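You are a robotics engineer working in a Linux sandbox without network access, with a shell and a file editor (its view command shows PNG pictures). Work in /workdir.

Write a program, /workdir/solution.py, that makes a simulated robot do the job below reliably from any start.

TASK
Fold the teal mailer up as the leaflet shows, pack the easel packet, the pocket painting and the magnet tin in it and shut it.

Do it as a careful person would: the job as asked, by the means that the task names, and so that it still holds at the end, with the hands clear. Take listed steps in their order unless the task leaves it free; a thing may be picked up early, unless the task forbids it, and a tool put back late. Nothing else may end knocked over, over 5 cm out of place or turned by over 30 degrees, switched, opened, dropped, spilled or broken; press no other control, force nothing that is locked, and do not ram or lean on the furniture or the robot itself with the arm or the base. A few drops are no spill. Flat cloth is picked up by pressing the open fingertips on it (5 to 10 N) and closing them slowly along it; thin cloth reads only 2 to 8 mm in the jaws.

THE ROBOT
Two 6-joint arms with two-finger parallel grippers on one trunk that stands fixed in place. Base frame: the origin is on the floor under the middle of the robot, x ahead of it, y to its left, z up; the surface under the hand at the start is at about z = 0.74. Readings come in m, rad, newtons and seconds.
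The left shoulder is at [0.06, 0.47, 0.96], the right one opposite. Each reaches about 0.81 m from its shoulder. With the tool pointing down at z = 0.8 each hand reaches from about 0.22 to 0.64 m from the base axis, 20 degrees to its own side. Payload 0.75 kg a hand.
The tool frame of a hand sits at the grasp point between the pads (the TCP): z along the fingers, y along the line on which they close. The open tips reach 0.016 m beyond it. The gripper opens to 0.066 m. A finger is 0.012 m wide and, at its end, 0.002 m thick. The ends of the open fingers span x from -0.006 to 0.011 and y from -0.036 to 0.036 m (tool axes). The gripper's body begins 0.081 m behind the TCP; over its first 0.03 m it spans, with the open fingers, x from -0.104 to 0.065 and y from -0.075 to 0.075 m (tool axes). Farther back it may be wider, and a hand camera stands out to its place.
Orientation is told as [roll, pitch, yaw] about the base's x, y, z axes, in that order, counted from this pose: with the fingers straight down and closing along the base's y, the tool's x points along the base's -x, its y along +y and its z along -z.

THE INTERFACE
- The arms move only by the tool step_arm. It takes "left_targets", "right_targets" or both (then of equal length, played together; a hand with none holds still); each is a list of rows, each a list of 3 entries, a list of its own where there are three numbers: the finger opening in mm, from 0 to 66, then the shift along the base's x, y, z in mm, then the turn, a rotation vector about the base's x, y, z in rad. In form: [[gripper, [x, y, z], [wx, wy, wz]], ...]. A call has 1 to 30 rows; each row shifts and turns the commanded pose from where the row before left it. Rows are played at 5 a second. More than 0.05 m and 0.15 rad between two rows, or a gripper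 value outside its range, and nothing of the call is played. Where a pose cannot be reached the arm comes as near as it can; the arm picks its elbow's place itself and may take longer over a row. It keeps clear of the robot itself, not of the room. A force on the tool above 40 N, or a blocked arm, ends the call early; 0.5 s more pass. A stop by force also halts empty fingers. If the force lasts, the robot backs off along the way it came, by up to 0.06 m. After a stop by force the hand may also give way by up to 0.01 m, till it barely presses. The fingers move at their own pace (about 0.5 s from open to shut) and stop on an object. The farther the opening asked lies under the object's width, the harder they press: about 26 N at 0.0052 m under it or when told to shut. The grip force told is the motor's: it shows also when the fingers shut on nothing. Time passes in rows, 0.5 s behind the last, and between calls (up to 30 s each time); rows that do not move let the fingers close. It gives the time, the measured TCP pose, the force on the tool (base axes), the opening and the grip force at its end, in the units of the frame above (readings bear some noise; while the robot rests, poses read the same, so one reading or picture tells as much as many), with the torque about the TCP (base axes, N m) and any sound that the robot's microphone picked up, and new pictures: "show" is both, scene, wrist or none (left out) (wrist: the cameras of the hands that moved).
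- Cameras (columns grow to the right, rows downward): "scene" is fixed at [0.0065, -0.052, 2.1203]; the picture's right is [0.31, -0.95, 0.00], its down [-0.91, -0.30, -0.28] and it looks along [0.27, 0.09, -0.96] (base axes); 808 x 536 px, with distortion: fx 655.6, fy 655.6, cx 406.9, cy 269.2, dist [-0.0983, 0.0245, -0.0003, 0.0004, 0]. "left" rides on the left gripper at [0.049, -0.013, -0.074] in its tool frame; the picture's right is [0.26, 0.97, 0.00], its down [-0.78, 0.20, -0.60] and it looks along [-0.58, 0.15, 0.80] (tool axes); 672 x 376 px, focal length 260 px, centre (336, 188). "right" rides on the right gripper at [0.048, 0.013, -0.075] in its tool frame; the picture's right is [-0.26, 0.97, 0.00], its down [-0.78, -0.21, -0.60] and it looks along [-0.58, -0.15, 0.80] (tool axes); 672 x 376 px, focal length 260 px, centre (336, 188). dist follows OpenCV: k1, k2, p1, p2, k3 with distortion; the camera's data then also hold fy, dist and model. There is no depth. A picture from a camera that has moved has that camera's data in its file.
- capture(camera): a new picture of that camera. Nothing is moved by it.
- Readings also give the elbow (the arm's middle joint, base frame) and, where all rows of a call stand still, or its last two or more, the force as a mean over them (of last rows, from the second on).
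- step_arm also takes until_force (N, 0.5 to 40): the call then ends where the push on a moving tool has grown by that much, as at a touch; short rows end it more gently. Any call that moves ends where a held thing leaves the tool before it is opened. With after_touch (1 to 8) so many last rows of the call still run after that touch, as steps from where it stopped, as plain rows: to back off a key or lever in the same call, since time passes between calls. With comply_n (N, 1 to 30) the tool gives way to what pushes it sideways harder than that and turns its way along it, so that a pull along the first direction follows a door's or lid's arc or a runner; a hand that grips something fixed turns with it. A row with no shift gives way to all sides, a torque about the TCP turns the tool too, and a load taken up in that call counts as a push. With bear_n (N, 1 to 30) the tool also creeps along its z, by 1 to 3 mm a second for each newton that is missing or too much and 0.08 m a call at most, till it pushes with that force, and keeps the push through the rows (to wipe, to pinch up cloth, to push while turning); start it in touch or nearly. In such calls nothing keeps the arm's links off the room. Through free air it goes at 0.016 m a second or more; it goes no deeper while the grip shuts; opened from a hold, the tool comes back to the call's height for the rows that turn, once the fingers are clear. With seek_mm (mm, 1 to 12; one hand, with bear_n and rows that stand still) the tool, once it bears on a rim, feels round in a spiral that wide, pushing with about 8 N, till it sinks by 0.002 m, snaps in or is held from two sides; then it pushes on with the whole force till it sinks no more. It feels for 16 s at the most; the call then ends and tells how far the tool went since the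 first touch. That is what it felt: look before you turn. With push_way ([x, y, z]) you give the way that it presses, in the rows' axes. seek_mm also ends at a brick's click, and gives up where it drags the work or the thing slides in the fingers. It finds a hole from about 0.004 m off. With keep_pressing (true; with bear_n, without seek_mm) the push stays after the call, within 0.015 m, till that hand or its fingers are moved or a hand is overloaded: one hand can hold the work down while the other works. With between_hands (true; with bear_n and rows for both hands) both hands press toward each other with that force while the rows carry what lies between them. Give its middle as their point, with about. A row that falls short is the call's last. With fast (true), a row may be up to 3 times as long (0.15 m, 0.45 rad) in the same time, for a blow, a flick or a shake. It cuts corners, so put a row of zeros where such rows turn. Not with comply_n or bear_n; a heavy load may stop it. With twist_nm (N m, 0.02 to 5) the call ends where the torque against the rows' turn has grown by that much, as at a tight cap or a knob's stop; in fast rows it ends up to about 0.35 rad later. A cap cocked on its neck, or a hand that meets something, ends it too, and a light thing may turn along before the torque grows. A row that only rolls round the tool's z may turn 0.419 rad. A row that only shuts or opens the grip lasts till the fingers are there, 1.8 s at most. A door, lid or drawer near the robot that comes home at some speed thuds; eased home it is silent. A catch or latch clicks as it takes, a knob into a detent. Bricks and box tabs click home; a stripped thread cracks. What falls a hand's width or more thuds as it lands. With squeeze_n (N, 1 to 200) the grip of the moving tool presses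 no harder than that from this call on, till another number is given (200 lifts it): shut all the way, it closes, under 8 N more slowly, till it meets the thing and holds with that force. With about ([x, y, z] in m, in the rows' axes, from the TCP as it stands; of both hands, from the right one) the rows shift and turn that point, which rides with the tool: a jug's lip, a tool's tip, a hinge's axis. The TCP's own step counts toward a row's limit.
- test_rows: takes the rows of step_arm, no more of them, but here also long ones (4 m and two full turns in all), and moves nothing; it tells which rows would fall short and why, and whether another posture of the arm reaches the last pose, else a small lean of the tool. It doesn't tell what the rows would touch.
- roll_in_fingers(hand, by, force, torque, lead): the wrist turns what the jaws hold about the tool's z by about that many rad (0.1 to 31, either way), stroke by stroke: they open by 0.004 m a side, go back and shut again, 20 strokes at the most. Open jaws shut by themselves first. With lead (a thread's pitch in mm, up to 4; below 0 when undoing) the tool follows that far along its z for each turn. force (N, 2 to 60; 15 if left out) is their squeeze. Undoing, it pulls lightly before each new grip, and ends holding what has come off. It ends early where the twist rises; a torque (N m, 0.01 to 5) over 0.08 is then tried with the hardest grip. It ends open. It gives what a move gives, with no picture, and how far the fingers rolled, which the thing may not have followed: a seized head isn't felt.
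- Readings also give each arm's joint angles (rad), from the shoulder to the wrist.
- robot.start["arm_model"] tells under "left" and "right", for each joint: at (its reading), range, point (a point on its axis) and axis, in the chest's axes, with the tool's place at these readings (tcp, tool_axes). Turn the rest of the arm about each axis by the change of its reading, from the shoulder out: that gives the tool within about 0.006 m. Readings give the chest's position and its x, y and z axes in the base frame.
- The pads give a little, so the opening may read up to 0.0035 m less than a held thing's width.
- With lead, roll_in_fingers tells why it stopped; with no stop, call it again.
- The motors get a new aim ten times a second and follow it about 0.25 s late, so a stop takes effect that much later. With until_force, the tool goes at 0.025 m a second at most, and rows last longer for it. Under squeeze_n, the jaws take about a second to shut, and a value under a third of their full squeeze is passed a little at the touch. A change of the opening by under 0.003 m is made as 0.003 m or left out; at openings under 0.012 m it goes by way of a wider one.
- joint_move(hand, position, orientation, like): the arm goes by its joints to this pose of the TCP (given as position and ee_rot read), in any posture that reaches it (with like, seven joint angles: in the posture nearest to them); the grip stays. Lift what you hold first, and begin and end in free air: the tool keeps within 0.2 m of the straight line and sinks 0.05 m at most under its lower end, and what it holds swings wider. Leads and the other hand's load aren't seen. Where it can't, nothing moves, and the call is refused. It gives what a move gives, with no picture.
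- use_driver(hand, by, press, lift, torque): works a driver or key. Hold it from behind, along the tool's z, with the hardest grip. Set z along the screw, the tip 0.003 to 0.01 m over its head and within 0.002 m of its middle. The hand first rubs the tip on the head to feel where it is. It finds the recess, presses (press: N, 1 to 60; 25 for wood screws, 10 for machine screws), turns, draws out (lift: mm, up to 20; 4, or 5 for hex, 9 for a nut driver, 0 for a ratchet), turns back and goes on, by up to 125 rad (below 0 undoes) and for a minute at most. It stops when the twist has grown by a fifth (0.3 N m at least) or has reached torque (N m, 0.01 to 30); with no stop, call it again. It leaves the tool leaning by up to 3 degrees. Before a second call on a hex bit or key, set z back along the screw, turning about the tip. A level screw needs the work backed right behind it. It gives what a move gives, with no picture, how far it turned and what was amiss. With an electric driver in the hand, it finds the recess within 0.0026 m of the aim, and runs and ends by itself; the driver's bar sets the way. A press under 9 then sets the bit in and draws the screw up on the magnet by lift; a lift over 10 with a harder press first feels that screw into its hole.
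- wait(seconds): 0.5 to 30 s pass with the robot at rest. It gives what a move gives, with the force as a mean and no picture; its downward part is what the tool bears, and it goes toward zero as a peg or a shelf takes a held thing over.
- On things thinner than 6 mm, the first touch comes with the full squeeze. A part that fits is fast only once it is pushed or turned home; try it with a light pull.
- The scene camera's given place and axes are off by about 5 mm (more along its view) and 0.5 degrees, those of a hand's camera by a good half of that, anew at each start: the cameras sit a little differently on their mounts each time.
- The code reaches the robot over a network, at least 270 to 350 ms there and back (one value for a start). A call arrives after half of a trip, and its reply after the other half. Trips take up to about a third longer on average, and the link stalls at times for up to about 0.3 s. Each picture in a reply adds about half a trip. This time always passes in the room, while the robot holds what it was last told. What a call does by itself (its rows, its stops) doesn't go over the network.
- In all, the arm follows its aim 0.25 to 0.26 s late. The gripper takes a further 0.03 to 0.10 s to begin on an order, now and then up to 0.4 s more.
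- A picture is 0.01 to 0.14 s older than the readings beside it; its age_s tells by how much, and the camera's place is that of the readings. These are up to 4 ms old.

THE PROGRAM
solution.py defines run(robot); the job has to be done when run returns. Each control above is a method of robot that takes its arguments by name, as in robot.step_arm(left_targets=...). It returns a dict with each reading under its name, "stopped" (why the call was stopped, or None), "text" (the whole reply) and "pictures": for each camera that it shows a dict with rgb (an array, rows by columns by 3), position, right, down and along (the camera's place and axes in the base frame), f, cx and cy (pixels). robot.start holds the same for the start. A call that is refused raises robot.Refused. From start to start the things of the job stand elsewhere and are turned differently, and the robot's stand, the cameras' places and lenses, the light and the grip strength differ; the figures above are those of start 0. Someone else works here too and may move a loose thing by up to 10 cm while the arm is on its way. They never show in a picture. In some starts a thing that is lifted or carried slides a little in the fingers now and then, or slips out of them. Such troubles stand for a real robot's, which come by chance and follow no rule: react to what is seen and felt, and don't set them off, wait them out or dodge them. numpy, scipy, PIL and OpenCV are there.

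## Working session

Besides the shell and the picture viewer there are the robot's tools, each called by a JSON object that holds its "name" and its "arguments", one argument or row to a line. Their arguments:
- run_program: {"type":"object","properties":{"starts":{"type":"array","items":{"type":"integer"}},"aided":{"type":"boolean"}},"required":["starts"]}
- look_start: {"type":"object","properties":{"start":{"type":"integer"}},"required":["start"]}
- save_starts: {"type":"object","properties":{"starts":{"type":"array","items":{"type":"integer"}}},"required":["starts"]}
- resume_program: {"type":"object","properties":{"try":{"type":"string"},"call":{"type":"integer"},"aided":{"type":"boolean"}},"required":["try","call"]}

Start 0 reads:
time: 0.0
left_position: [0.3519, 0.335, 0.9981]
left_ee_rot: [0.007, 0.018, 0.0]
left_force: [-0.6, -0.1, 0.1]
left_moment: [-0.01, -0.03, -0.03]
left_finger_gap: 0.0659
left_gripper_force: 0.1
left_joint angles: [0.433, -0.087, 0.0, 1.881, 0.002, 1.368, 0.431]
left_elbow: [0.09, 0.4561, 1.2642]
right_position: [0.2865, -0.0157, 1.0402]
right_ee_rot: [-0.021, 0.012, 0.009]
right_force: [-0.3, -0.1, 0.2]
right_moment: [-0.02, 0.03, 0.01]
right_finger_gap: 0.0659
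right_gripper_force: 0.2
right_joint angles: [1.107, 0.607, 0.0, 0.737, 0.002, 1.822, 1.098]
right_elbow: [0.1592, -0.273, 1.1718]
chest position: [0.0, 0.0, 0.9601]
chest axes: [[1.0, 0.0004, 0.0], [-0.0004, 1.0, 0.0], [0.0, 0.0, 1.0]]
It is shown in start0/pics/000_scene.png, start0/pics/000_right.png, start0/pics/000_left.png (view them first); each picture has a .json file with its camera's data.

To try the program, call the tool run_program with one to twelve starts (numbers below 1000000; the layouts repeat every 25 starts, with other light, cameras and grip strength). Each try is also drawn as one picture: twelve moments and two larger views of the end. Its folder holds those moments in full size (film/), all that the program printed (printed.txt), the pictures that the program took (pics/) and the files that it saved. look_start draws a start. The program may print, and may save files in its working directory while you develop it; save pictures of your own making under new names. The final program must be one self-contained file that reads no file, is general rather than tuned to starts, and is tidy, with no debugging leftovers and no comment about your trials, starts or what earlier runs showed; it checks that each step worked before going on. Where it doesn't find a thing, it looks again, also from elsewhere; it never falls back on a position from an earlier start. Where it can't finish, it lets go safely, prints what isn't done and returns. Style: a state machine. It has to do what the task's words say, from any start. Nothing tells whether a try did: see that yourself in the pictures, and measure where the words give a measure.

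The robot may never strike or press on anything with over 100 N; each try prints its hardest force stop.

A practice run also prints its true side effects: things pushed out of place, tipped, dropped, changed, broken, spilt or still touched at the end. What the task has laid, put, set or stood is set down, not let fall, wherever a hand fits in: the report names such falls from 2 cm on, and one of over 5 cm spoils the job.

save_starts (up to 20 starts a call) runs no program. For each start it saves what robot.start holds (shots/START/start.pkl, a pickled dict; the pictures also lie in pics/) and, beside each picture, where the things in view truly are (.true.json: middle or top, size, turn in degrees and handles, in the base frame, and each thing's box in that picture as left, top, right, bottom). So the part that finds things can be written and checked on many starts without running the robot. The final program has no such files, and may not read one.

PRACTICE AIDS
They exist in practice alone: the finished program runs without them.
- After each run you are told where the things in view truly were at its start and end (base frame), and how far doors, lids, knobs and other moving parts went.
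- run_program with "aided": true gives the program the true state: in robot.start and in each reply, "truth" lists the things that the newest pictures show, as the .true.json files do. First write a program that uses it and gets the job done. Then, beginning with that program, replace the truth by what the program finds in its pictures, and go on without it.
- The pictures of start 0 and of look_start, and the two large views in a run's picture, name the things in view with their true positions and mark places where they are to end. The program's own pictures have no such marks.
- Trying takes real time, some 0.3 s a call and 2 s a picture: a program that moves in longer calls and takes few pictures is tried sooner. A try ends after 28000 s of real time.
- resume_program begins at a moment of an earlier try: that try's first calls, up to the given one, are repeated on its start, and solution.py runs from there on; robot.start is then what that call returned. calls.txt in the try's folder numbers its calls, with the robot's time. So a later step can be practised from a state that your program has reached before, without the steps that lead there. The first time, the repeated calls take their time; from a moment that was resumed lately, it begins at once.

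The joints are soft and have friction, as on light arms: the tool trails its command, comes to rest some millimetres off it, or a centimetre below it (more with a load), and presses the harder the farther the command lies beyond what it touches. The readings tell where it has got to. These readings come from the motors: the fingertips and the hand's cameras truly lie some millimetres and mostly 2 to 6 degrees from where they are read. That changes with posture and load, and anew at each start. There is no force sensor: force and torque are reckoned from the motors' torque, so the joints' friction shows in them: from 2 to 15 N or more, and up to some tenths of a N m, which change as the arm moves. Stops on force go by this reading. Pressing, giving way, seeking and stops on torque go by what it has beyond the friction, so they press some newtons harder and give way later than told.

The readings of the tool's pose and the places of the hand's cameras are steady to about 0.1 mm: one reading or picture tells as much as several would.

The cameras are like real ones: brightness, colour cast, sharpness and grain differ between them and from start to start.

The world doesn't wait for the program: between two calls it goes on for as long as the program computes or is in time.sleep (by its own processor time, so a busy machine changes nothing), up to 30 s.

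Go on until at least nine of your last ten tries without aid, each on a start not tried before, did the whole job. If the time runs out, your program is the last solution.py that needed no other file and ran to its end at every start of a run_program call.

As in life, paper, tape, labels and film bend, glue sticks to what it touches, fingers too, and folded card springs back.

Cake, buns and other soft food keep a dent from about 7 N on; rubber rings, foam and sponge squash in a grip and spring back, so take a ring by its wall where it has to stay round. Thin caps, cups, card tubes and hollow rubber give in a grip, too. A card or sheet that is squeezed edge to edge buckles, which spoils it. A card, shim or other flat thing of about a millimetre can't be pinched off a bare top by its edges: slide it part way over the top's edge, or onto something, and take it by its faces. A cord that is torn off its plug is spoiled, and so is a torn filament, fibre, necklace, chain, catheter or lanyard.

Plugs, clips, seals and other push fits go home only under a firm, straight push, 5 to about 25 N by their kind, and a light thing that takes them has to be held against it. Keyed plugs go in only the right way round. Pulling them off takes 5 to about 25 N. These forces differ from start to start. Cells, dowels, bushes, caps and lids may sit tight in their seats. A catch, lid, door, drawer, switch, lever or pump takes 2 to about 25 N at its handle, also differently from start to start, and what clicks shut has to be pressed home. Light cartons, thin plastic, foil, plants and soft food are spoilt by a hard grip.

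```bash
cd /workdir; ls -laR . | head -50; cat start0/pics/*.json; nproc; free -g; python3 -V; pip list 2>/dev/null
```

```text
.:
total 16
drwxr-xr-x  4 agent agent 4096 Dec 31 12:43 .
drwxr-xr-x 22 root  root  4096 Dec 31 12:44 ..
drwxr-xr-x  2 agent agent 4096 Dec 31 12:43 pics
drwxr-xr-x  3 agent agent 4096 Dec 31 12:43 start0

./pics:
total 8
drwxr-xr-x 2 agent agent 4096 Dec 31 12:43 .
drwxr-xr-x 4 agent agent 4096 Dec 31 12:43 ..

./start0:
total 12
drwxr-xr-x 3 agent agent 4096 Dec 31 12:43 .
drwxr-xr-x 4 agent agent 4096 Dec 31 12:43 ..
drwxr-xr-x 2 agent agent 4096 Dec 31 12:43 pics

./start0/pics:
total 1320
drwxr-xr-x 2 agent agent   4096 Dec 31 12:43 .
drwxr-xr-x 3 agent agent   4096 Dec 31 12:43 ..
-rw-r--r-- 1 agent agent    197 Jan  1  1970 000_left.json
-rw-r--r-- 1 agent agent 381903 Jan  1  1970 000_left.png
-rw-r--r-- 1 agent agent    200 Jan  1  1970 000_right.json
-rw-r--r-- 1 agent agent 386922 Jan  1  1970 000_right.png
-rw-r--r-- 1 agent agent    276 Jan  1  1970 000_scene.json
-rw-r--r-- 1 agent agent 553143 Jan  1  1970 000_scene.png
{"position": [0.3041, 0.3204, 1.0732], "right": [-0.2546, 0.967, 0.0107], "down": [0.7873, 0.2008, 0.5829], "along": [0.5615, 0.1569, -0.8125], "f": 259.5, "cx": 336.0, "cy": 188.0, "age_s": 0.028}{"position": [0.2389, -0.0023, 1.1147], "right": [0.2467, 0.9687, -0.0248], "down": [0.7856, -0.185, 0.5904], "along": [0.5674, -0.1652, -0.8067], "f": 259.5, "cx": 336.0, "cy": 188.0, "age_s": 0.049}{"position": [0.0065, -0.052, 2.1203], "right": [0.3127, -0.9499, 0.0], "down": [-0.9109, -0.2999, -0.2835], "along": [0.2693, 0.0887, -0.959], "f": 655.6, "cx": 406.9, "cy": 269.2, "fy": 655.6, "dist": [-0.0983, 0.0245, -0.0003, 0.0004, 0], "model": "radial", "age_s": 0.033}2
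               total        used        free      shared  buff/cache   available
Mem:               3           0           3           0           0           3
Swap:              0           0           0
Python 3.13.15
```

View /workdir/start0/pics/000_scene.png

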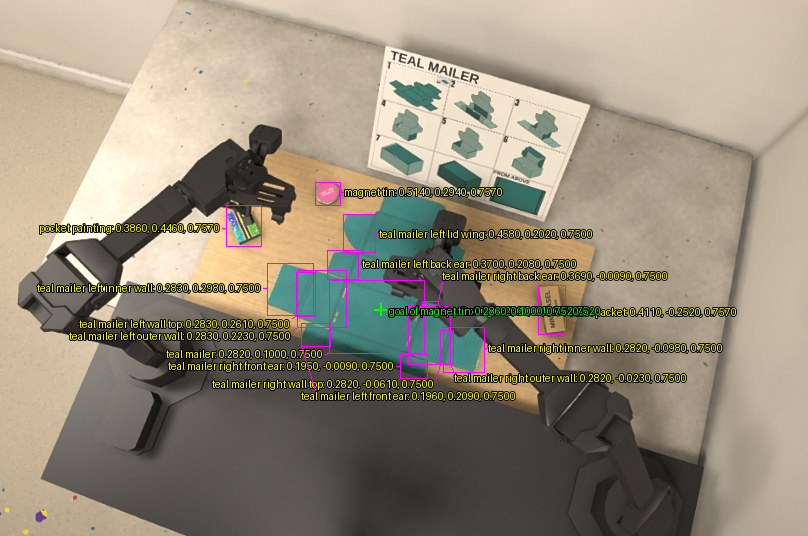

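View /workdir/start0/pics/000_right.png

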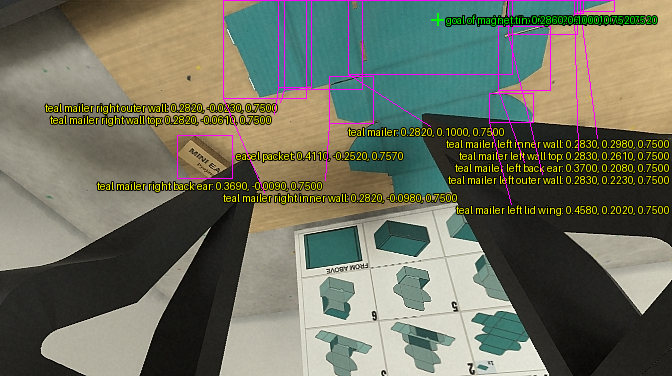

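View /workdir/start0/pics/000_left.png

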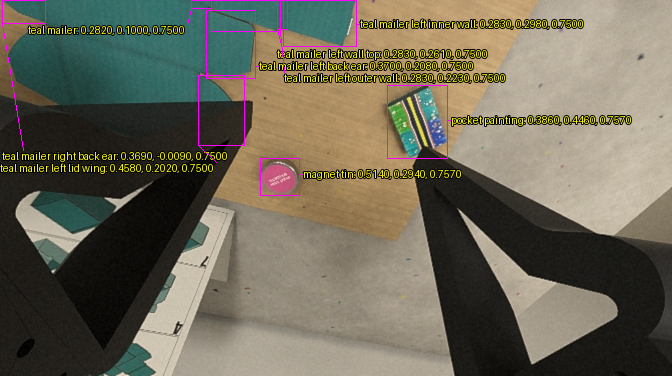

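{"name": "save_starts", "arguments": {
  "starts": [0,1,2,3,4,5,6,7,8,9,10,11]
}}

```text
shots/0: start.pkl, pics/000_scene.true.json, pics/000_right.true.json, pics/000_left.true.json
shots/1: start.pkl, pics/000_scene.true.json, pics/000_right.true.json, pics/000_left.true.json
shots/2: start.pkl, pics/000_scene.true.json, pics/000_right.true.json, pics/000_left.true.json
shots/3: start.pkl, pics/000_scene.true.json, pics/000_right.true.json, pics/000_left.true.json
shots/4: start.pkl, pics/000_scene.true.json, pics/000_right.true.json, pics/000_left.true.json
shots/5: start.pkl, pics/000_scene.true.json, pics/000_right.true.json, pics/000_left.true.json
shots/6: start.pkl, pics/000_scene.true.json, pics/000_right.true.json, pics/000_left.true.json
shots/7: start.pkl, pics/000_scene.true.json, pics/000_right.true.json, pics/000_left.true.json
shots/8: start.pkl, pics/000_scene.true.json, pics/000_right.true.json, pics/000_left.true.json
shots/9: start.pkl, pics/000_scene.true.json, pics/000_right.true.json, pics/000_left.true.json
shots/10: start.pkl, pics/000_scene.true.json, pics/000_right.true.json, pics/000_left.true.json
shots/11: start.pkl, pics/000_scene.true.json, pics/000_right.true.json, pics/000_left.true.json
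```

```bash
cd /workdir; ls -R shots/0; cat shots/0/pics/000_scene.true.json; python3 -c "
import pickle
d=pickle.load(open('shots/0/start.pkl','rb'))
for k,v in d.items():
    if k!='pictures': print(k, v)
print(d['pictures'].keys(), d['pictures']['scene'].keys())
"
```

```text
shots/0:
pics
start.pkl

shots/0/pics:
000_left.json
000_left.png
000_left.true.json
000_right.json
000_right.png
000_right.true.json
000_scene.json
000_scene.png
000_scene.true.json
{"time_s": 0.0, "things": [{"name": "teal mailer", "centre": [0.282, 0.1, 0.75], "size": [0.176, 0.108, 0.003], "yaw": -90.0, "tilt": 0, "foot_top_z": [0.749, 0.752], "box": [329, 280, 424, 353]}, {"name": "easel packet", "centre": [0.411, -0.252, 0.757], "size": [0.1, 0.04, 0.016], "yaw": 24.0, "tilt": 0, "foot_top_z": [0.749, 0.765], "box": [538, 285, 565, 334]}, {"name": "teal mailer inside", "top": [0.286, 0.1, 0.752], "size": [0.132, 0.081], "yaw": -90.0}, {"name": "pocket painting", "centre": [0.386, 0.446, 0.757], "size": [0.076, 0.051, 0.016], "yaw": -135.0, "tilt": 0, "foot_top_z": [0.749, 0.765], "box": [226, 205, 261, 246]}, {"name": "magnet tin", "centre": [0.514, 0.294, 0.757], "size": [0.054, 0.054, 0.016], "yaw": -47.0, "tilt": 0, "foot_top_z": [0.749, 0.765], "box": [315, 182, 340, 205]}, {"name": "teal mailer left inner wall", "centre": [0.283, 0.298, 0.75], "handles": [[0.283, 0.324, 0.75]], "moves": "turns", "axis": [1.0, 0.0, 0.0], "pivot": [0.283, 0.264, 0.75], "now": -0.0, "shut_open": [90.0, 0.0], "box": [267, 263, 313, 315]}, {"name": "teal mailer left wall top", "centre": [0.283, 0.261, 0.75], "moves": "turns", "axis": [1.0, 0.0, 0.0], "pivot": [0.283, 0.257, 0.75], "now": -0.0, "shut_open": [90.0, 0.0], "box": [296, 272, 315, 316]}, {"name": "teal mailer left back ear", "centre": [0.37, 0.208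, 0.75], "handles": [[0.366, 0.226, 0.75]], "moves": "turns", "axis": [1.0, 0.0, 0.0], "pivot": [0.372, 0.184, 0.75], "now": 0.0, "shut_open": [90.0, 0.0], "box": [327, 250, 358, 279]}, {"name": "teal mailer left outer wall", "centre": [0.283, 0.223, 0.75], "moves": "turns", "axis": [1.0, 0.0, 0.0], "pivot": [0.283, 0.188, 0.75], "now": 0.0, "shut_open": [90.0, 0.0], "box": [297, 270, 346, 327]}, {"name": "teal mailer right outer wall", "centre": [0.282, -0.023, 0.75], "moves": "turns", "axis": [-1.0, 0.0, 0.0], "pivot": [0.282, 0.012, 0.75], "now": 0.0, "shut_open": [90.0, 0.0], "box": [408, 306, 450, 364]}, {"name": "teal mailer right wall top", "centre": [0.282, -0.061, 0.75], "moves": "turns", "axis": [-1.0, 0.0, 0.0], "pivot": [0.282, -0.057, 0.75], "now": -0.0, "shut_open": [90.0, 0.0], "box": [440, 330, 453, 364]}, {"name": "teal mailer right back ear", "centre": [0.369, -0.009, 0.75], "handles": [[0.365, -0.027, 0.75]], "moves": "turns", "axis": [-1.0, 0.0, 0.0], "pivot": [0.371, 0.015, 0.75], "now": 0.0, "shut_open": [90.0, 0.0], "box": [422, 301, 438, 308]}, {"name": "teal mailer right inner wall", "centre": [0.282, -0.098, 0.75], "handles": [[0.281, -0.125, 0.75]], "moves": "turns", "axis": [-1.0, 0.0, 0.0], "pivot": [0.282, -0.064, 0.75], "now": -0.0, "shut_open": [90.0, 0.0], "box": [443, 327, 484, 372]}, {"name": "teal mailer left lid wing", "centre": [0.458, 0.202, 0.75], "handles": [[0.468, 0.228, 0.75]], "moves": "turns", "axis": [1.0, 0.0, 0.0], "pivot": [0.457, 0.176, 0.75], "now": 0.0, "shut_open": [90.0, 0.0], "box": [343, 214, 375, 252]}, {"name": "teal mailer right front ear", "centre": [0.195, -0.009, 0.75], "handles": [[0.199, -0.027, 0.75]], "moves": "turns", "axis": [-1.0, 0.0, 0.0], "pivot": [0.193, 0.015, 0.75], "now": -0.0, "shut_open": [90.0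, 0.0], "box": [400, 354, 427, 378]}, {"name": "teal mailer left front ear", "centre": [0.196, 0.209, 0.75], "handles": [[0.2, 0.227, 0.75]], "moves": "turns", "axis": [1.0, 0.0, 0.0], "pivot": [0.194, 0.185, 0.75], "now": -0.0, "shut_open": [90.0, 0.0], "box": [301, 323, 330, 346]}]}stopped None
text time: 0.0
left_position: [0.3519, 0.335, 0.9981]
left_ee_rot: [0.007, 0.018, 0.0]
left_force: [-0.6, -0.1, 0.1]
left_moment: [-0.01, -0.03, -0.03]
left_finger_gap: 0.0659
left_gripper_force: 0.1
left_joint angles: [0.433, -0.087, 0.0, 1.881, 0.002, 1.368, 0.431]
left_elbow: [0.09, 0.4561, 1.2642]
right_position: [0.2865, -0.0157, 1.0402]
right_ee_rot: [-0.021, 0.012, 0.009]
right_force: [-0.3, -0.1, 0.2]
right_moment: [-0.02, 0.03, 0.01]
right_finger_gap: 0.0659
right_gripper_force: 0.2
right_joint angles: [1.107, 0.607, 0.0, 0.737, 0.002, 1.822, 1.098]
right_elbow: [0.1592, -0.273, 1.1718]
chest position: [0.0, 0.0, 0.9601]
chest axes: [[1.0, 0.0004, 0.0], [-0.0004, 1.0, 0.0], [0.0, 0.0, 1.0]]
time 0.0
left_position [0.3519, 0.335, 0.9981]
left_ee_rot [0.007, 0.018, 0.0]
left_force [-0.6, -0.1, 0.1]
left_moment [-0.01, -0.03, -0.03]
left_finger_gap 0.0659
left_gripper_force 0.1
left_joint angles [0.433, -0.087, 0.0, 1.881, 0.002, 1.368, 0.431]
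left_elbow [0.09, 0.4561, 1.2642]
right_position [0.2865, -0.0157, 1.0402]
right_ee_rot [-0.021, 0.012, 0.009]
right_force [-0.3, -0.1, 0.2]
right_moment [-0.02, 0.03, 0.01]
right_finger_gap 0.0659
right_gripper_force 0.2
right_joint angles [1.107, 0.607, 0.0, 0.737, 0.002, 1.822, 1.098]
right_elbow [0.1592, -0.273, 1.1718]
chest position [0.0, 0.0, 0.9601]
chest axes [[1.0, 0.0004, 0.0], [-0.0004, 1.0, 0.0], [0.0, 0.0, 1.0]]
arm_model {'left': {'at': [0.43319, -0.08796, 0.0, 1.88094, 0.0014, 1.36851, 0.43075], 'range': [[-3.05433, 3.05433], [-1.81514, 1.22173], [0.0, 0.0], [0.03491, 3.10669], [-3.05433, 3.05433], [-1.8326, 2.19911], [-3.05433, 3.05433]], 'point': [[0.06, 0.47, -0.048], [0.06, 0.47, 0.0], [0.06, 0.47, 0.0], [0.0899, 0.4562, 0.3041], [0.267, 0.3743, 0.26], [0.3555, 0.3333, 0.238], [0.3536, 0.3341, 0.1332]], 'axis': [[0.0, 0.0, -1.0], [0.4197, 0.9077, 0.0], [0.0, 0.0, 0.0], [0.4197, 0.9077, 0.0], [-0.8853, 0.4094, 0.2204], [0.4194, 0.9078, -0.0014], [0.0186, -0.007, 0.9998]], 'slides': [False, False, False, False, False, False, False], 'tcp': [0.3519, 0.3348, 0.0383], 'tool_axes': [[-0.9998, 0.0012, 0.0178], [0.0013, 1.0, 0.007], [-0.0178, 0.007, -0.9998]]}, 'right': {'at': [1.10724, 0.60755, 0.0, 0.73583, 0.00192, 1.8223, 1.09781], 'range': [[-3.05433, 3.05433], [-1.81514, 1.22173], [0.0, 0.0], [0.03491, 3.10669], [-3.05433, 3.05433], [-1.8326, 2.19911], [-3.05433, 3.05433]], 'point': [[0.06, -0.47, -0.048], [0.06, -0.47, 0.0], [0.06, -0.47, 0.0], [0.1584, -0.2731, 0.2123], [0.2456, -0.0988, 0.2574], [0.2891, -0.0116, 0.2799], [0.2878, -0.0138, 0.1752]], 'axis': [[0.0, 0.0, 1.0], [-0.8945, 0.4471, 0.0], [0.0, 0.0, 0.0], [-0.8945, 0.4471, 0.0], [0.4356, 0.8714, 0.2254], [-0.8947, 0.4467, 0.0019], [-0.0125, -0.0208, -0.9997]], 'slides': [False, False, False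, False, False, False, False], 'tcp': [0.2867, -0.0158, 0.0802], 'tool_axes': [[-0.9999, -0.0089, 0.0119], [-0.0092, 0.9997, -0.0206], [-0.0117, -0.0208, -0.9997]]}}
dict_keys(['scene', 'right', 'left']) dict_keys(['position', 'right', 'down', 'along', 'f', 'cx', 'cy', 'fy', 'dist', 'model', 'age_s', 'rgb'])
```

{"name": "save_starts", "arguments": {
  "starts": [12,13,14,15,16,17,18,19,20,21,22,23,24]
}}

```text
shots/12: start.pkl, pics/000_scene.true.json, pics/000_right.true.json, pics/000_left.true.json
shots/13: start.pkl, pics/000_scene.true.json, pics/000_right.true.json, pics/000_left.true.json
shots/14: start.pkl, pics/000_scene.true.json, pics/000_right.true.json, pics/000_left.true.json
shots/15: start.pkl, pics/000_scene.true.json, pics/000_right.true.json, pics/000_left.true.json
shots/16: start.pkl, pics/000_scene.true.json, pics/000_right.true.json, pics/000_left.true.json
shots/17: start.pkl, pics/000_scene.true.json, pics/000_right.true.json, pics/000_left.true.json
shots/18: start.pkl, pics/000_scene.true.json, pics/000_right.true.json, pics/000_left.true.json
shots/19: start.pkl, pics/000_scene.true.json, pics/000_right.true.json, pics/000_left.true.json
shots/20: start.pkl, pics/000_scene.true.json, pics/000_right.true.json, pics/000_left.true.json
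shots/21: start.pkl, pics/000_scene.true.json, pics/000_right.true.json, pics/000_left.true.json
shots/22: start.pkl, pics/000_scene.true.json, pics/000_right.true.json, pics/000_left.true.json
shots/23: start.pkl, pics/000_scene.true.json, pics/000_right.true.json, pics/000_left.true.json
shots/24: start.pkl, pics/000_scene.true.json, pics/000_right.true.json, pics/000_left.true.json
```

```bash
cd /workdir; mkdir -p v; cat > mont.py <<'E'
import sys, cv2, numpy as np
def mont(ims, cols, out, scale=1.0):
    ims=[cv2.imread(i) if isinstance(i,str) else i for i in ims]
    h=max(i.shape[0] for i in ims); w=max(i.shape[1] for i in ims)
    rows=(len(ims)+cols-1)//cols
    M=np.zeros((rows*h,cols*w,3),np.uint8)
    for k,i in enumerate(ims):
        r,c=divmod(k,cols); M[r*h:r*h+i.shape[0],c*w:c*w+i.shape[1]]=i
    if scale!=1: M=cv2.resize(M,None,fx=scale,fy=scale,interpolation=cv2.INTER_AREA if scale<1 else cv2.INTER_CUBIC)
    cv2.imwrite(out,M)
if __name__=='__main__':
    mont(sys.argv[4:],int(sys.argv[2]),sys.argv[1],float(sys.argv[3]))
E
python3 mont.py v/a.png 3 0.8 shots/{0,1,2,3,4,5,6,7,8}/pics/000_scene.png
python3 - <<'E'
import json
for s in range(25):
    th={}
    for c in ['scene','left','right']:
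        for t in json.load(open(f'/workdir/shots/{s}/pics/000_{c}.true.json'))['things']: th[t['name']]=t
    print(s, *[f"\n    {n}: {t.get('centre',t.get('top'))} {t['size']} {t['yaw']}" for n,t in th.items() if 'size' in t])
E
```

```text
0 
    teal mailer: [0.282, 0.1, 0.75] [0.176, 0.108, 0.003] -90.0 
    easel packet: [0.411, -0.252, 0.757] [0.1, 0.04, 0.016] 24.0 
    teal mailer inside: [0.286, 0.1, 0.752] [0.132, 0.081] -90.0 
    pocket painting: [0.386, 0.446, 0.757] [0.076, 0.051, 0.016] -135.0 
    magnet tin: [0.514, 0.294, 0.757] [0.054, 0.054, 0.016] -47.0
1 
    teal mailer: [0.382, 0.135, 0.75] [0.176, 0.108, 0.003] -91.0 
    easel packet: [0.504, -0.222, 0.757] [0.1, 0.04, 0.016] 175.0 
    teal mailer inside: [0.386, 0.135, 0.752] [0.132, 0.081] -91.0 
    pocket painting: [0.497, 0.423, 0.757] [0.076, 0.051, 0.016] -146.0 
    magnet tin: [0.398, 0.412, 0.757] [0.054, 0.054, 0.016] -54.0 
    packing board: [0.462, 0.134, 0.744] [0.82, 0.45, 0.009] -91.0
2 
    teal mailer: [0.331, 0.046, 0.75] [0.176, 0.108, 0.003] -90.0 
    easel packet: [0.449, -0.26, 0.757] [0.1, 0.04, 0.016] 28.0 
    teal mailer inside: [0.335, 0.046, 0.752] [0.132, 0.081] -90.0 
    pocket painting: [0.519, 0.377, 0.757] [0.076, 0.051, 0.016] -161.0 
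    magnet tin: [0.369, 0.356, 0.757] [0.054, 0.054, 0.016] 152.0 
    packing board: [0.411, 0.046, 0.744] [0.82, 0.45, 0.009] -90.0
3 
    teal mailer: [0.328, 0.042, 0.75] [0.176, 0.108, 0.003] -89.0 
    easel packet: [0.493, -0.237, 0.757] [0.1, 0.04, 0.016] 29.0 
    teal mailer inside: [0.332, 0.042, 0.752] [0.132, 0.081] -89.0 
    pocket painting: [0.434, 0.395, 0.757] [0.076, 0.051, 0.016] -113.0 
    magnet tin: [0.43, 0.292, 0.757] [0.054, 0.054, 0.016] 68.0 
    packing board: [0.408, 0.042, 0.744] [0.82, 0.45, 0.009] -89.0
4 
    teal mailer: [0.272, 0.058, 0.75] [0.176, 0.108, 0.003] -90.0 
    easel packet: [0.423, -0.292, 0.757] [0.1, 0.04, 0.016] 98.0 
    teal mailer inside: [0.276, 0.058, 0.752] [0.132, 0.081] -90.0 
    pocket painting: [0.421, 0.414, 0.757] [0.076, 0.051, 0.016] -57.0 
    magnet tin: [0.473, 0.247, 0.757] [0.054, 0.054, 0.016] 162.0 
    packing board: [0.352, 0.059, 0.744] [0.82, 0.45, 0.009] -90.0
5 
    teal mailer: [0.327, 0.072, 0.75] [0.176, 0.108, 0.003] -90.0 
    easel packet: [0.444, -0.104, 0.757] [0.1, 0.04, 0.016] 6.0 
    teal mailer inside: [0.331, 0.073, 0.752] [0.132, 0.081] -90.0 
    pocket painting: [0.562, 0.339, 0.757] [0.076, 0.051, 0.016] 31.0 
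    magnet tin: [0.419, 0.419, 0.757] [0.054, 0.054, 0.016] -1.0 
    packing board: [0.407, 0.073, 0.744] [0.82, 0.45, 0.009] -90.0
6 
    teal mailer: [0.281, -0.047, 0.75] [0.176, 0.108, 0.003] -89.0 
    easel packet: [0.31, -0.363, 0.757] [0.1, 0.04, 0.016] 64.0 
    teal mailer inside: [0.285, -0.047, 0.752] [0.132, 0.081] -89.0 
    pocket painting: [0.347, 0.314, 0.757] [0.076, 0.051, 0.016] -161.0 
    magnet tin: [0.438, 0.247, 0.757] [0.054, 0.054, 0.016] 168.0 
    packing board: [0.361, -0.046, 0.744] [0.82, 0.45, 0.009] -89.0
7 
    teal mailer: [0.335, -0.022, 0.75] [0.176, 0.108, 0.003] -89.0 
    easel packet: [0.506, -0.343, 0.757] [0.1, 0.04, 0.016] 120.0 
    teal mailer inside: [0.339, -0.022, 0.752] [0.132, 0.081] -89.0 
    pocket painting: [0.376, 0.3, 0.757] [0.076, 0.051, 0.016] -100.0 
    magnet tin: [0.545, 0.206, 0.757] [0.054, 0.054, 0.016] 7.0 
    packing board: [0.415, -0.02, 0.744] [0.82, 0.45, 0.009] -89.0
8 
    teal mailer: [0.273, 0.005, 0.75] [0.176, 0.108, 0.003] -90.0 
    easel packet: [0.348, -0.351, 0.757] [0.1, 0.04, 0.016] -173.0 
    teal mailer inside: [0.277, 0.005, 0.752] [0.132, 0.081] -90.0 
    pocket painting: [0.345, 0.352, 0.757] [0.076, 0.051, 0.016] -26.0 
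    magnet tin: [0.501, 0.315, 0.757] [0.054, 0.054, 0.016] 59.0 
    packing board: [0.353, 0.005, 0.744] [0.82, 0.45, 0.009] -90.0
9 
    teal mailer: [0.279, 0.106, 0.75] [0.176, 0.108, 0.003] -89.0 
    easel packet: [0.432, -0.111, 0.757] [0.1, 0.04, 0.016] -84.0 
    teal mailer inside: [0.283, 0.106, 0.752] [0.132, 0.081] -89.0 
    pocket painting: [0.429, 0.32, 0.757] [0.076, 0.051, 0.016] 92.0 
    magnet tin: [0.28, 0.385, 0.757] [0.054, 0.054, 0.016] -56.0 
    packing board: [0.359, 0.108, 0.744] [0.82, 0.45, 0.009] -89.0
10 
    teal mailer: [0.287, -0.002, 0.75] [0.176, 0.108, 0.003] -89.0 
    easel packet: [0.396, -0.345, 0.757] [0.1, 0.04, 0.016] -47.0 
    teal mailer inside: [0.291, -0.001, 0.752] [0.132, 0.081] -89.0 
    pocket painting: [0.358, 0.333, 0.757] [0.076, 0.051, 0.016] 109.0 
    magnet tin: [0.464, 0.336, 0.757] [0.054, 0.054, 0.016] -164.0 
    packing board: [0.367, -0.001, 0.744] [0.82, 0.45, 0.009] -89.0
11 
    teal mailer: [0.284, -0.074, 0.75] [0.176, 0.108, 0.003] -90.0 
    easel packet: [0.367, -0.404, 0.757] [0.1, 0.04, 0.016] 14.0 
    teal mailer inside: [0.288, -0.074, 0.752] [0.132, 0.081] -90.0 
    pocket painting: [0.401, 0.131, 0.757] [0.076, 0.051, 0.016] -164.0 
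    magnet tin: [0.366, 0.283, 0.757] [0.054, 0.054, 0.016] -64.0
12 
    teal mailer: [0.336, -0.09, 0.75] [0.176, 0.108, 0.003] -89.0 
    easel packet: [0.495, -0.293, 0.757] [0.1, 0.04, 0.016] 173.0 
    teal mailer inside: [0.34, -0.089, 0.752] [0.132, 0.081] -89.0 
    pocket painting: [0.376, 0.207, 0.757] [0.076, 0.051, 0.016] 61.0 
    magnet tin: [0.503, 0.089, 0.757] [0.054, 0.054, 0.016] -89.0
13 
    teal mailer: [0.327, -0.079, 0.75] [0.176, 0.108, 0.003] -89.0 
    easel packet: [0.475, -0.365, 0.757] [0.1, 0.04, 0.016] 144.0 
    teal mailer inside: [0.331, -0.079, 0.752] [0.132, 0.081] -89.0 
    pocket painting: [0.417, 0.222, 0.757] [0.076, 0.051, 0.016] -47.0 
    magnet tin: [0.544, 0.204, 0.757] [0.054, 0.054, 0.016] 26.0
14 
    teal mailer: [0.282, -0.012, 0.75] [0.176, 0.108, 0.003] -90.0 
    easel packet: [0.404, -0.325, 0.757] [0.1, 0.04, 0.016] 177.0 
    teal mailer inside: [0.286, -0.012, 0.752] [0.132, 0.081] -90.0 
    pocket painting: [0.411, 0.347, 0.757] [0.076, 0.051, 0.016] -84.0 
    magnet tin: [0.494, 0.286, 0.757] [0.054, 0.054, 0.016] -73.0 
    packing board: [0.362, -0.012, 0.744] [0.82, 0.45, 0.009] -90.0
15 
    teal mailer: [0.278, -0.061, 0.75] [0.176, 0.108, 0.003] -90.0 
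    easel packet: [0.389, -0.432, 0.757] [0.1, 0.04, 0.016] 23.0 
    teal mailer inside: [0.282, -0.061, 0.752] [0.132, 0.081] -90.0 
    pocket painting: [0.387, 0.179, 0.757] [0.076, 0.051, 0.016] 14.0 
    magnet tin: [0.35, 0.297, 0.757] [0.054, 0.054, 0.016] -52.0
16 
    teal mailer: [0.329, 0.125, 0.75] [0.176, 0.108, 0.003] -90.0 
    easel packet: [0.388, -0.221, 0.757] [0.1, 0.04, 0.016] 141.0 
    teal mailer inside: [0.333, 0.125, 0.752] [0.132, 0.081] -90.0 
    pocket painting: [0.5, 0.474, 0.757] [0.076, 0.051, 0.016] -174.0 
    magnet tin: [0.516, 0.315, 0.757] [0.054, 0.054, 0.016] -138.0 
    packing board: [0.409, 0.125, 0.744] [0.82, 0.45, 0.009] -90.0
17 
    teal mailer: [0.38, 0.126, 0.75] [0.176, 0.108, 0.003] -88.0 
    easel packet: [0.431, -0.226, 0.757] [0.1, 0.04, 0.016] -136.0 
    teal mailer inside: [0.384, 0.126, 0.752] [0.132, 0.081] -88.0 
    pocket painting: [0.559, 0.343, 0.757] [0.076, 0.051, 0.016] 85.0 
    magnet tin: [0.576, 0.463, 0.757] [0.054, 0.054, 0.016] -72.0
18 
    teal mailer: [0.333, 0.124, 0.75] [0.176, 0.108, 0.003] -91.0 
    easel packet: [0.365, -0.226, 0.757] [0.1, 0.04, 0.016] 85.0 
    teal mailer inside: [0.337, 0.124, 0.752] [0.132, 0.081] -91.0 
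    pocket painting: [0.424, 0.435, 0.757] [0.076, 0.051, 0.016] 103.0 
    magnet tin: [0.527, 0.445, 0.757] [0.054, 0.054, 0.016] 87.0 
    packing board: [0.413, 0.123, 0.744] [0.82, 0.45, 0.009] -91.0
19 
    teal mailer: [0.327, -0.049, 0.75] [0.176, 0.108, 0.003] -90.0 
    easel packet: [0.466, -0.268, 0.757] [0.1, 0.04, 0.016] -116.0 
    teal mailer inside: [0.331, -0.049, 0.752] [0.132, 0.081] -90.0 
    pocket painting: [0.393, 0.288, 0.757] [0.076, 0.051, 0.016] -45.0 
    magnet tin: [0.482, 0.27, 0.757] [0.054, 0.054, 0.016] -4.0
20 
    teal mailer: [0.278, -0.093, 0.75] [0.176, 0.108, 0.003] -91.0 
    easel packet: [0.43, -0.305, 0.757] [0.1, 0.04, 0.016] -86.0 
    teal mailer inside: [0.282, -0.093, 0.752] [0.132, 0.081] -91.0 
    pocket painting: [0.436, 0.213, 0.757] [0.076, 0.051, 0.016] -9.0 
    magnet tin: [0.5, 0.12, 0.757] [0.054, 0.054, 0.016] -119.0 
    packing board: [0.358, -0.094, 0.744] [0.82, 0.45, 0.009] -91.0
21 
    teal mailer: [0.287, 0.128, 0.75] [0.176, 0.108, 0.003] -90.0 
    easel packet: [0.396, -0.192, 0.757] [0.1, 0.04, 0.016] -176.0 
    teal mailer inside: [0.291, 0.128, 0.752] [0.132, 0.081] -90.0 
    pocket painting: [0.319, 0.44, 0.757] [0.076, 0.051, 0.016] 84.0 
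    magnet tin: [0.504, 0.391, 0.757] [0.054, 0.054, 0.016] -64.0 
    packing board: [0.367, 0.127, 0.744] [0.82, 0.45, 0.009] -90.0
22 
    teal mailer: [0.333, -0.018, 0.75] [0.176, 0.108, 0.003] -90.0 
    easel packet: [0.39, -0.38, 0.757] [0.1, 0.04, 0.016] 93.0 
    teal mailer inside: [0.337, -0.018, 0.752] [0.132, 0.081] -90.0 
    pocket painting: [0.419, 0.272, 0.757] [0.076, 0.051, 0.016] -141.0 
    magnet tin: [0.556, 0.252, 0.757] [0.054, 0.054, 0.016] -159.0 
    packing board: [0.413, -0.017, 0.744] [0.82, 0.45, 0.009] -90.0
23 
    teal mailer: [0.331, -0.026, 0.75] [0.176, 0.108, 0.003] -89.0 
    easel packet: [0.471, -0.211, 0.757] [0.1, 0.04, 0.016] 177.0 
    teal mailer inside: [0.335, -0.026, 0.752] [0.132, 0.081] -89.0 
    pocket painting: [0.498, 0.194, 0.757] [0.076, 0.051, 0.016] -139.0 
    magnet tin: [0.348, 0.276, 0.757] [0.054, 0.054, 0.016] 57.0
24 
    teal mailer: [0.328, 0.115, 0.75] [0.176, 0.108, 0.003] -89.0 
    easel packet: [0.486, -0.139, 0.757] [0.1, 0.04, 0.016] 136.0 
    teal mailer inside: [0.332, 0.115, 0.752] [0.132, 0.081] -89.0 
    pocket painting: [0.539, 0.453, 0.757] [0.076, 0.051, 0.016] -149.0 
    magnet tin: [0.389, 0.446, 0.757] [0.054, 0.054, 0.016] 73.0 
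    packing board: [0.408, 0.116, 0.744] [0.82, 0.45, 0.009] -89.0
```

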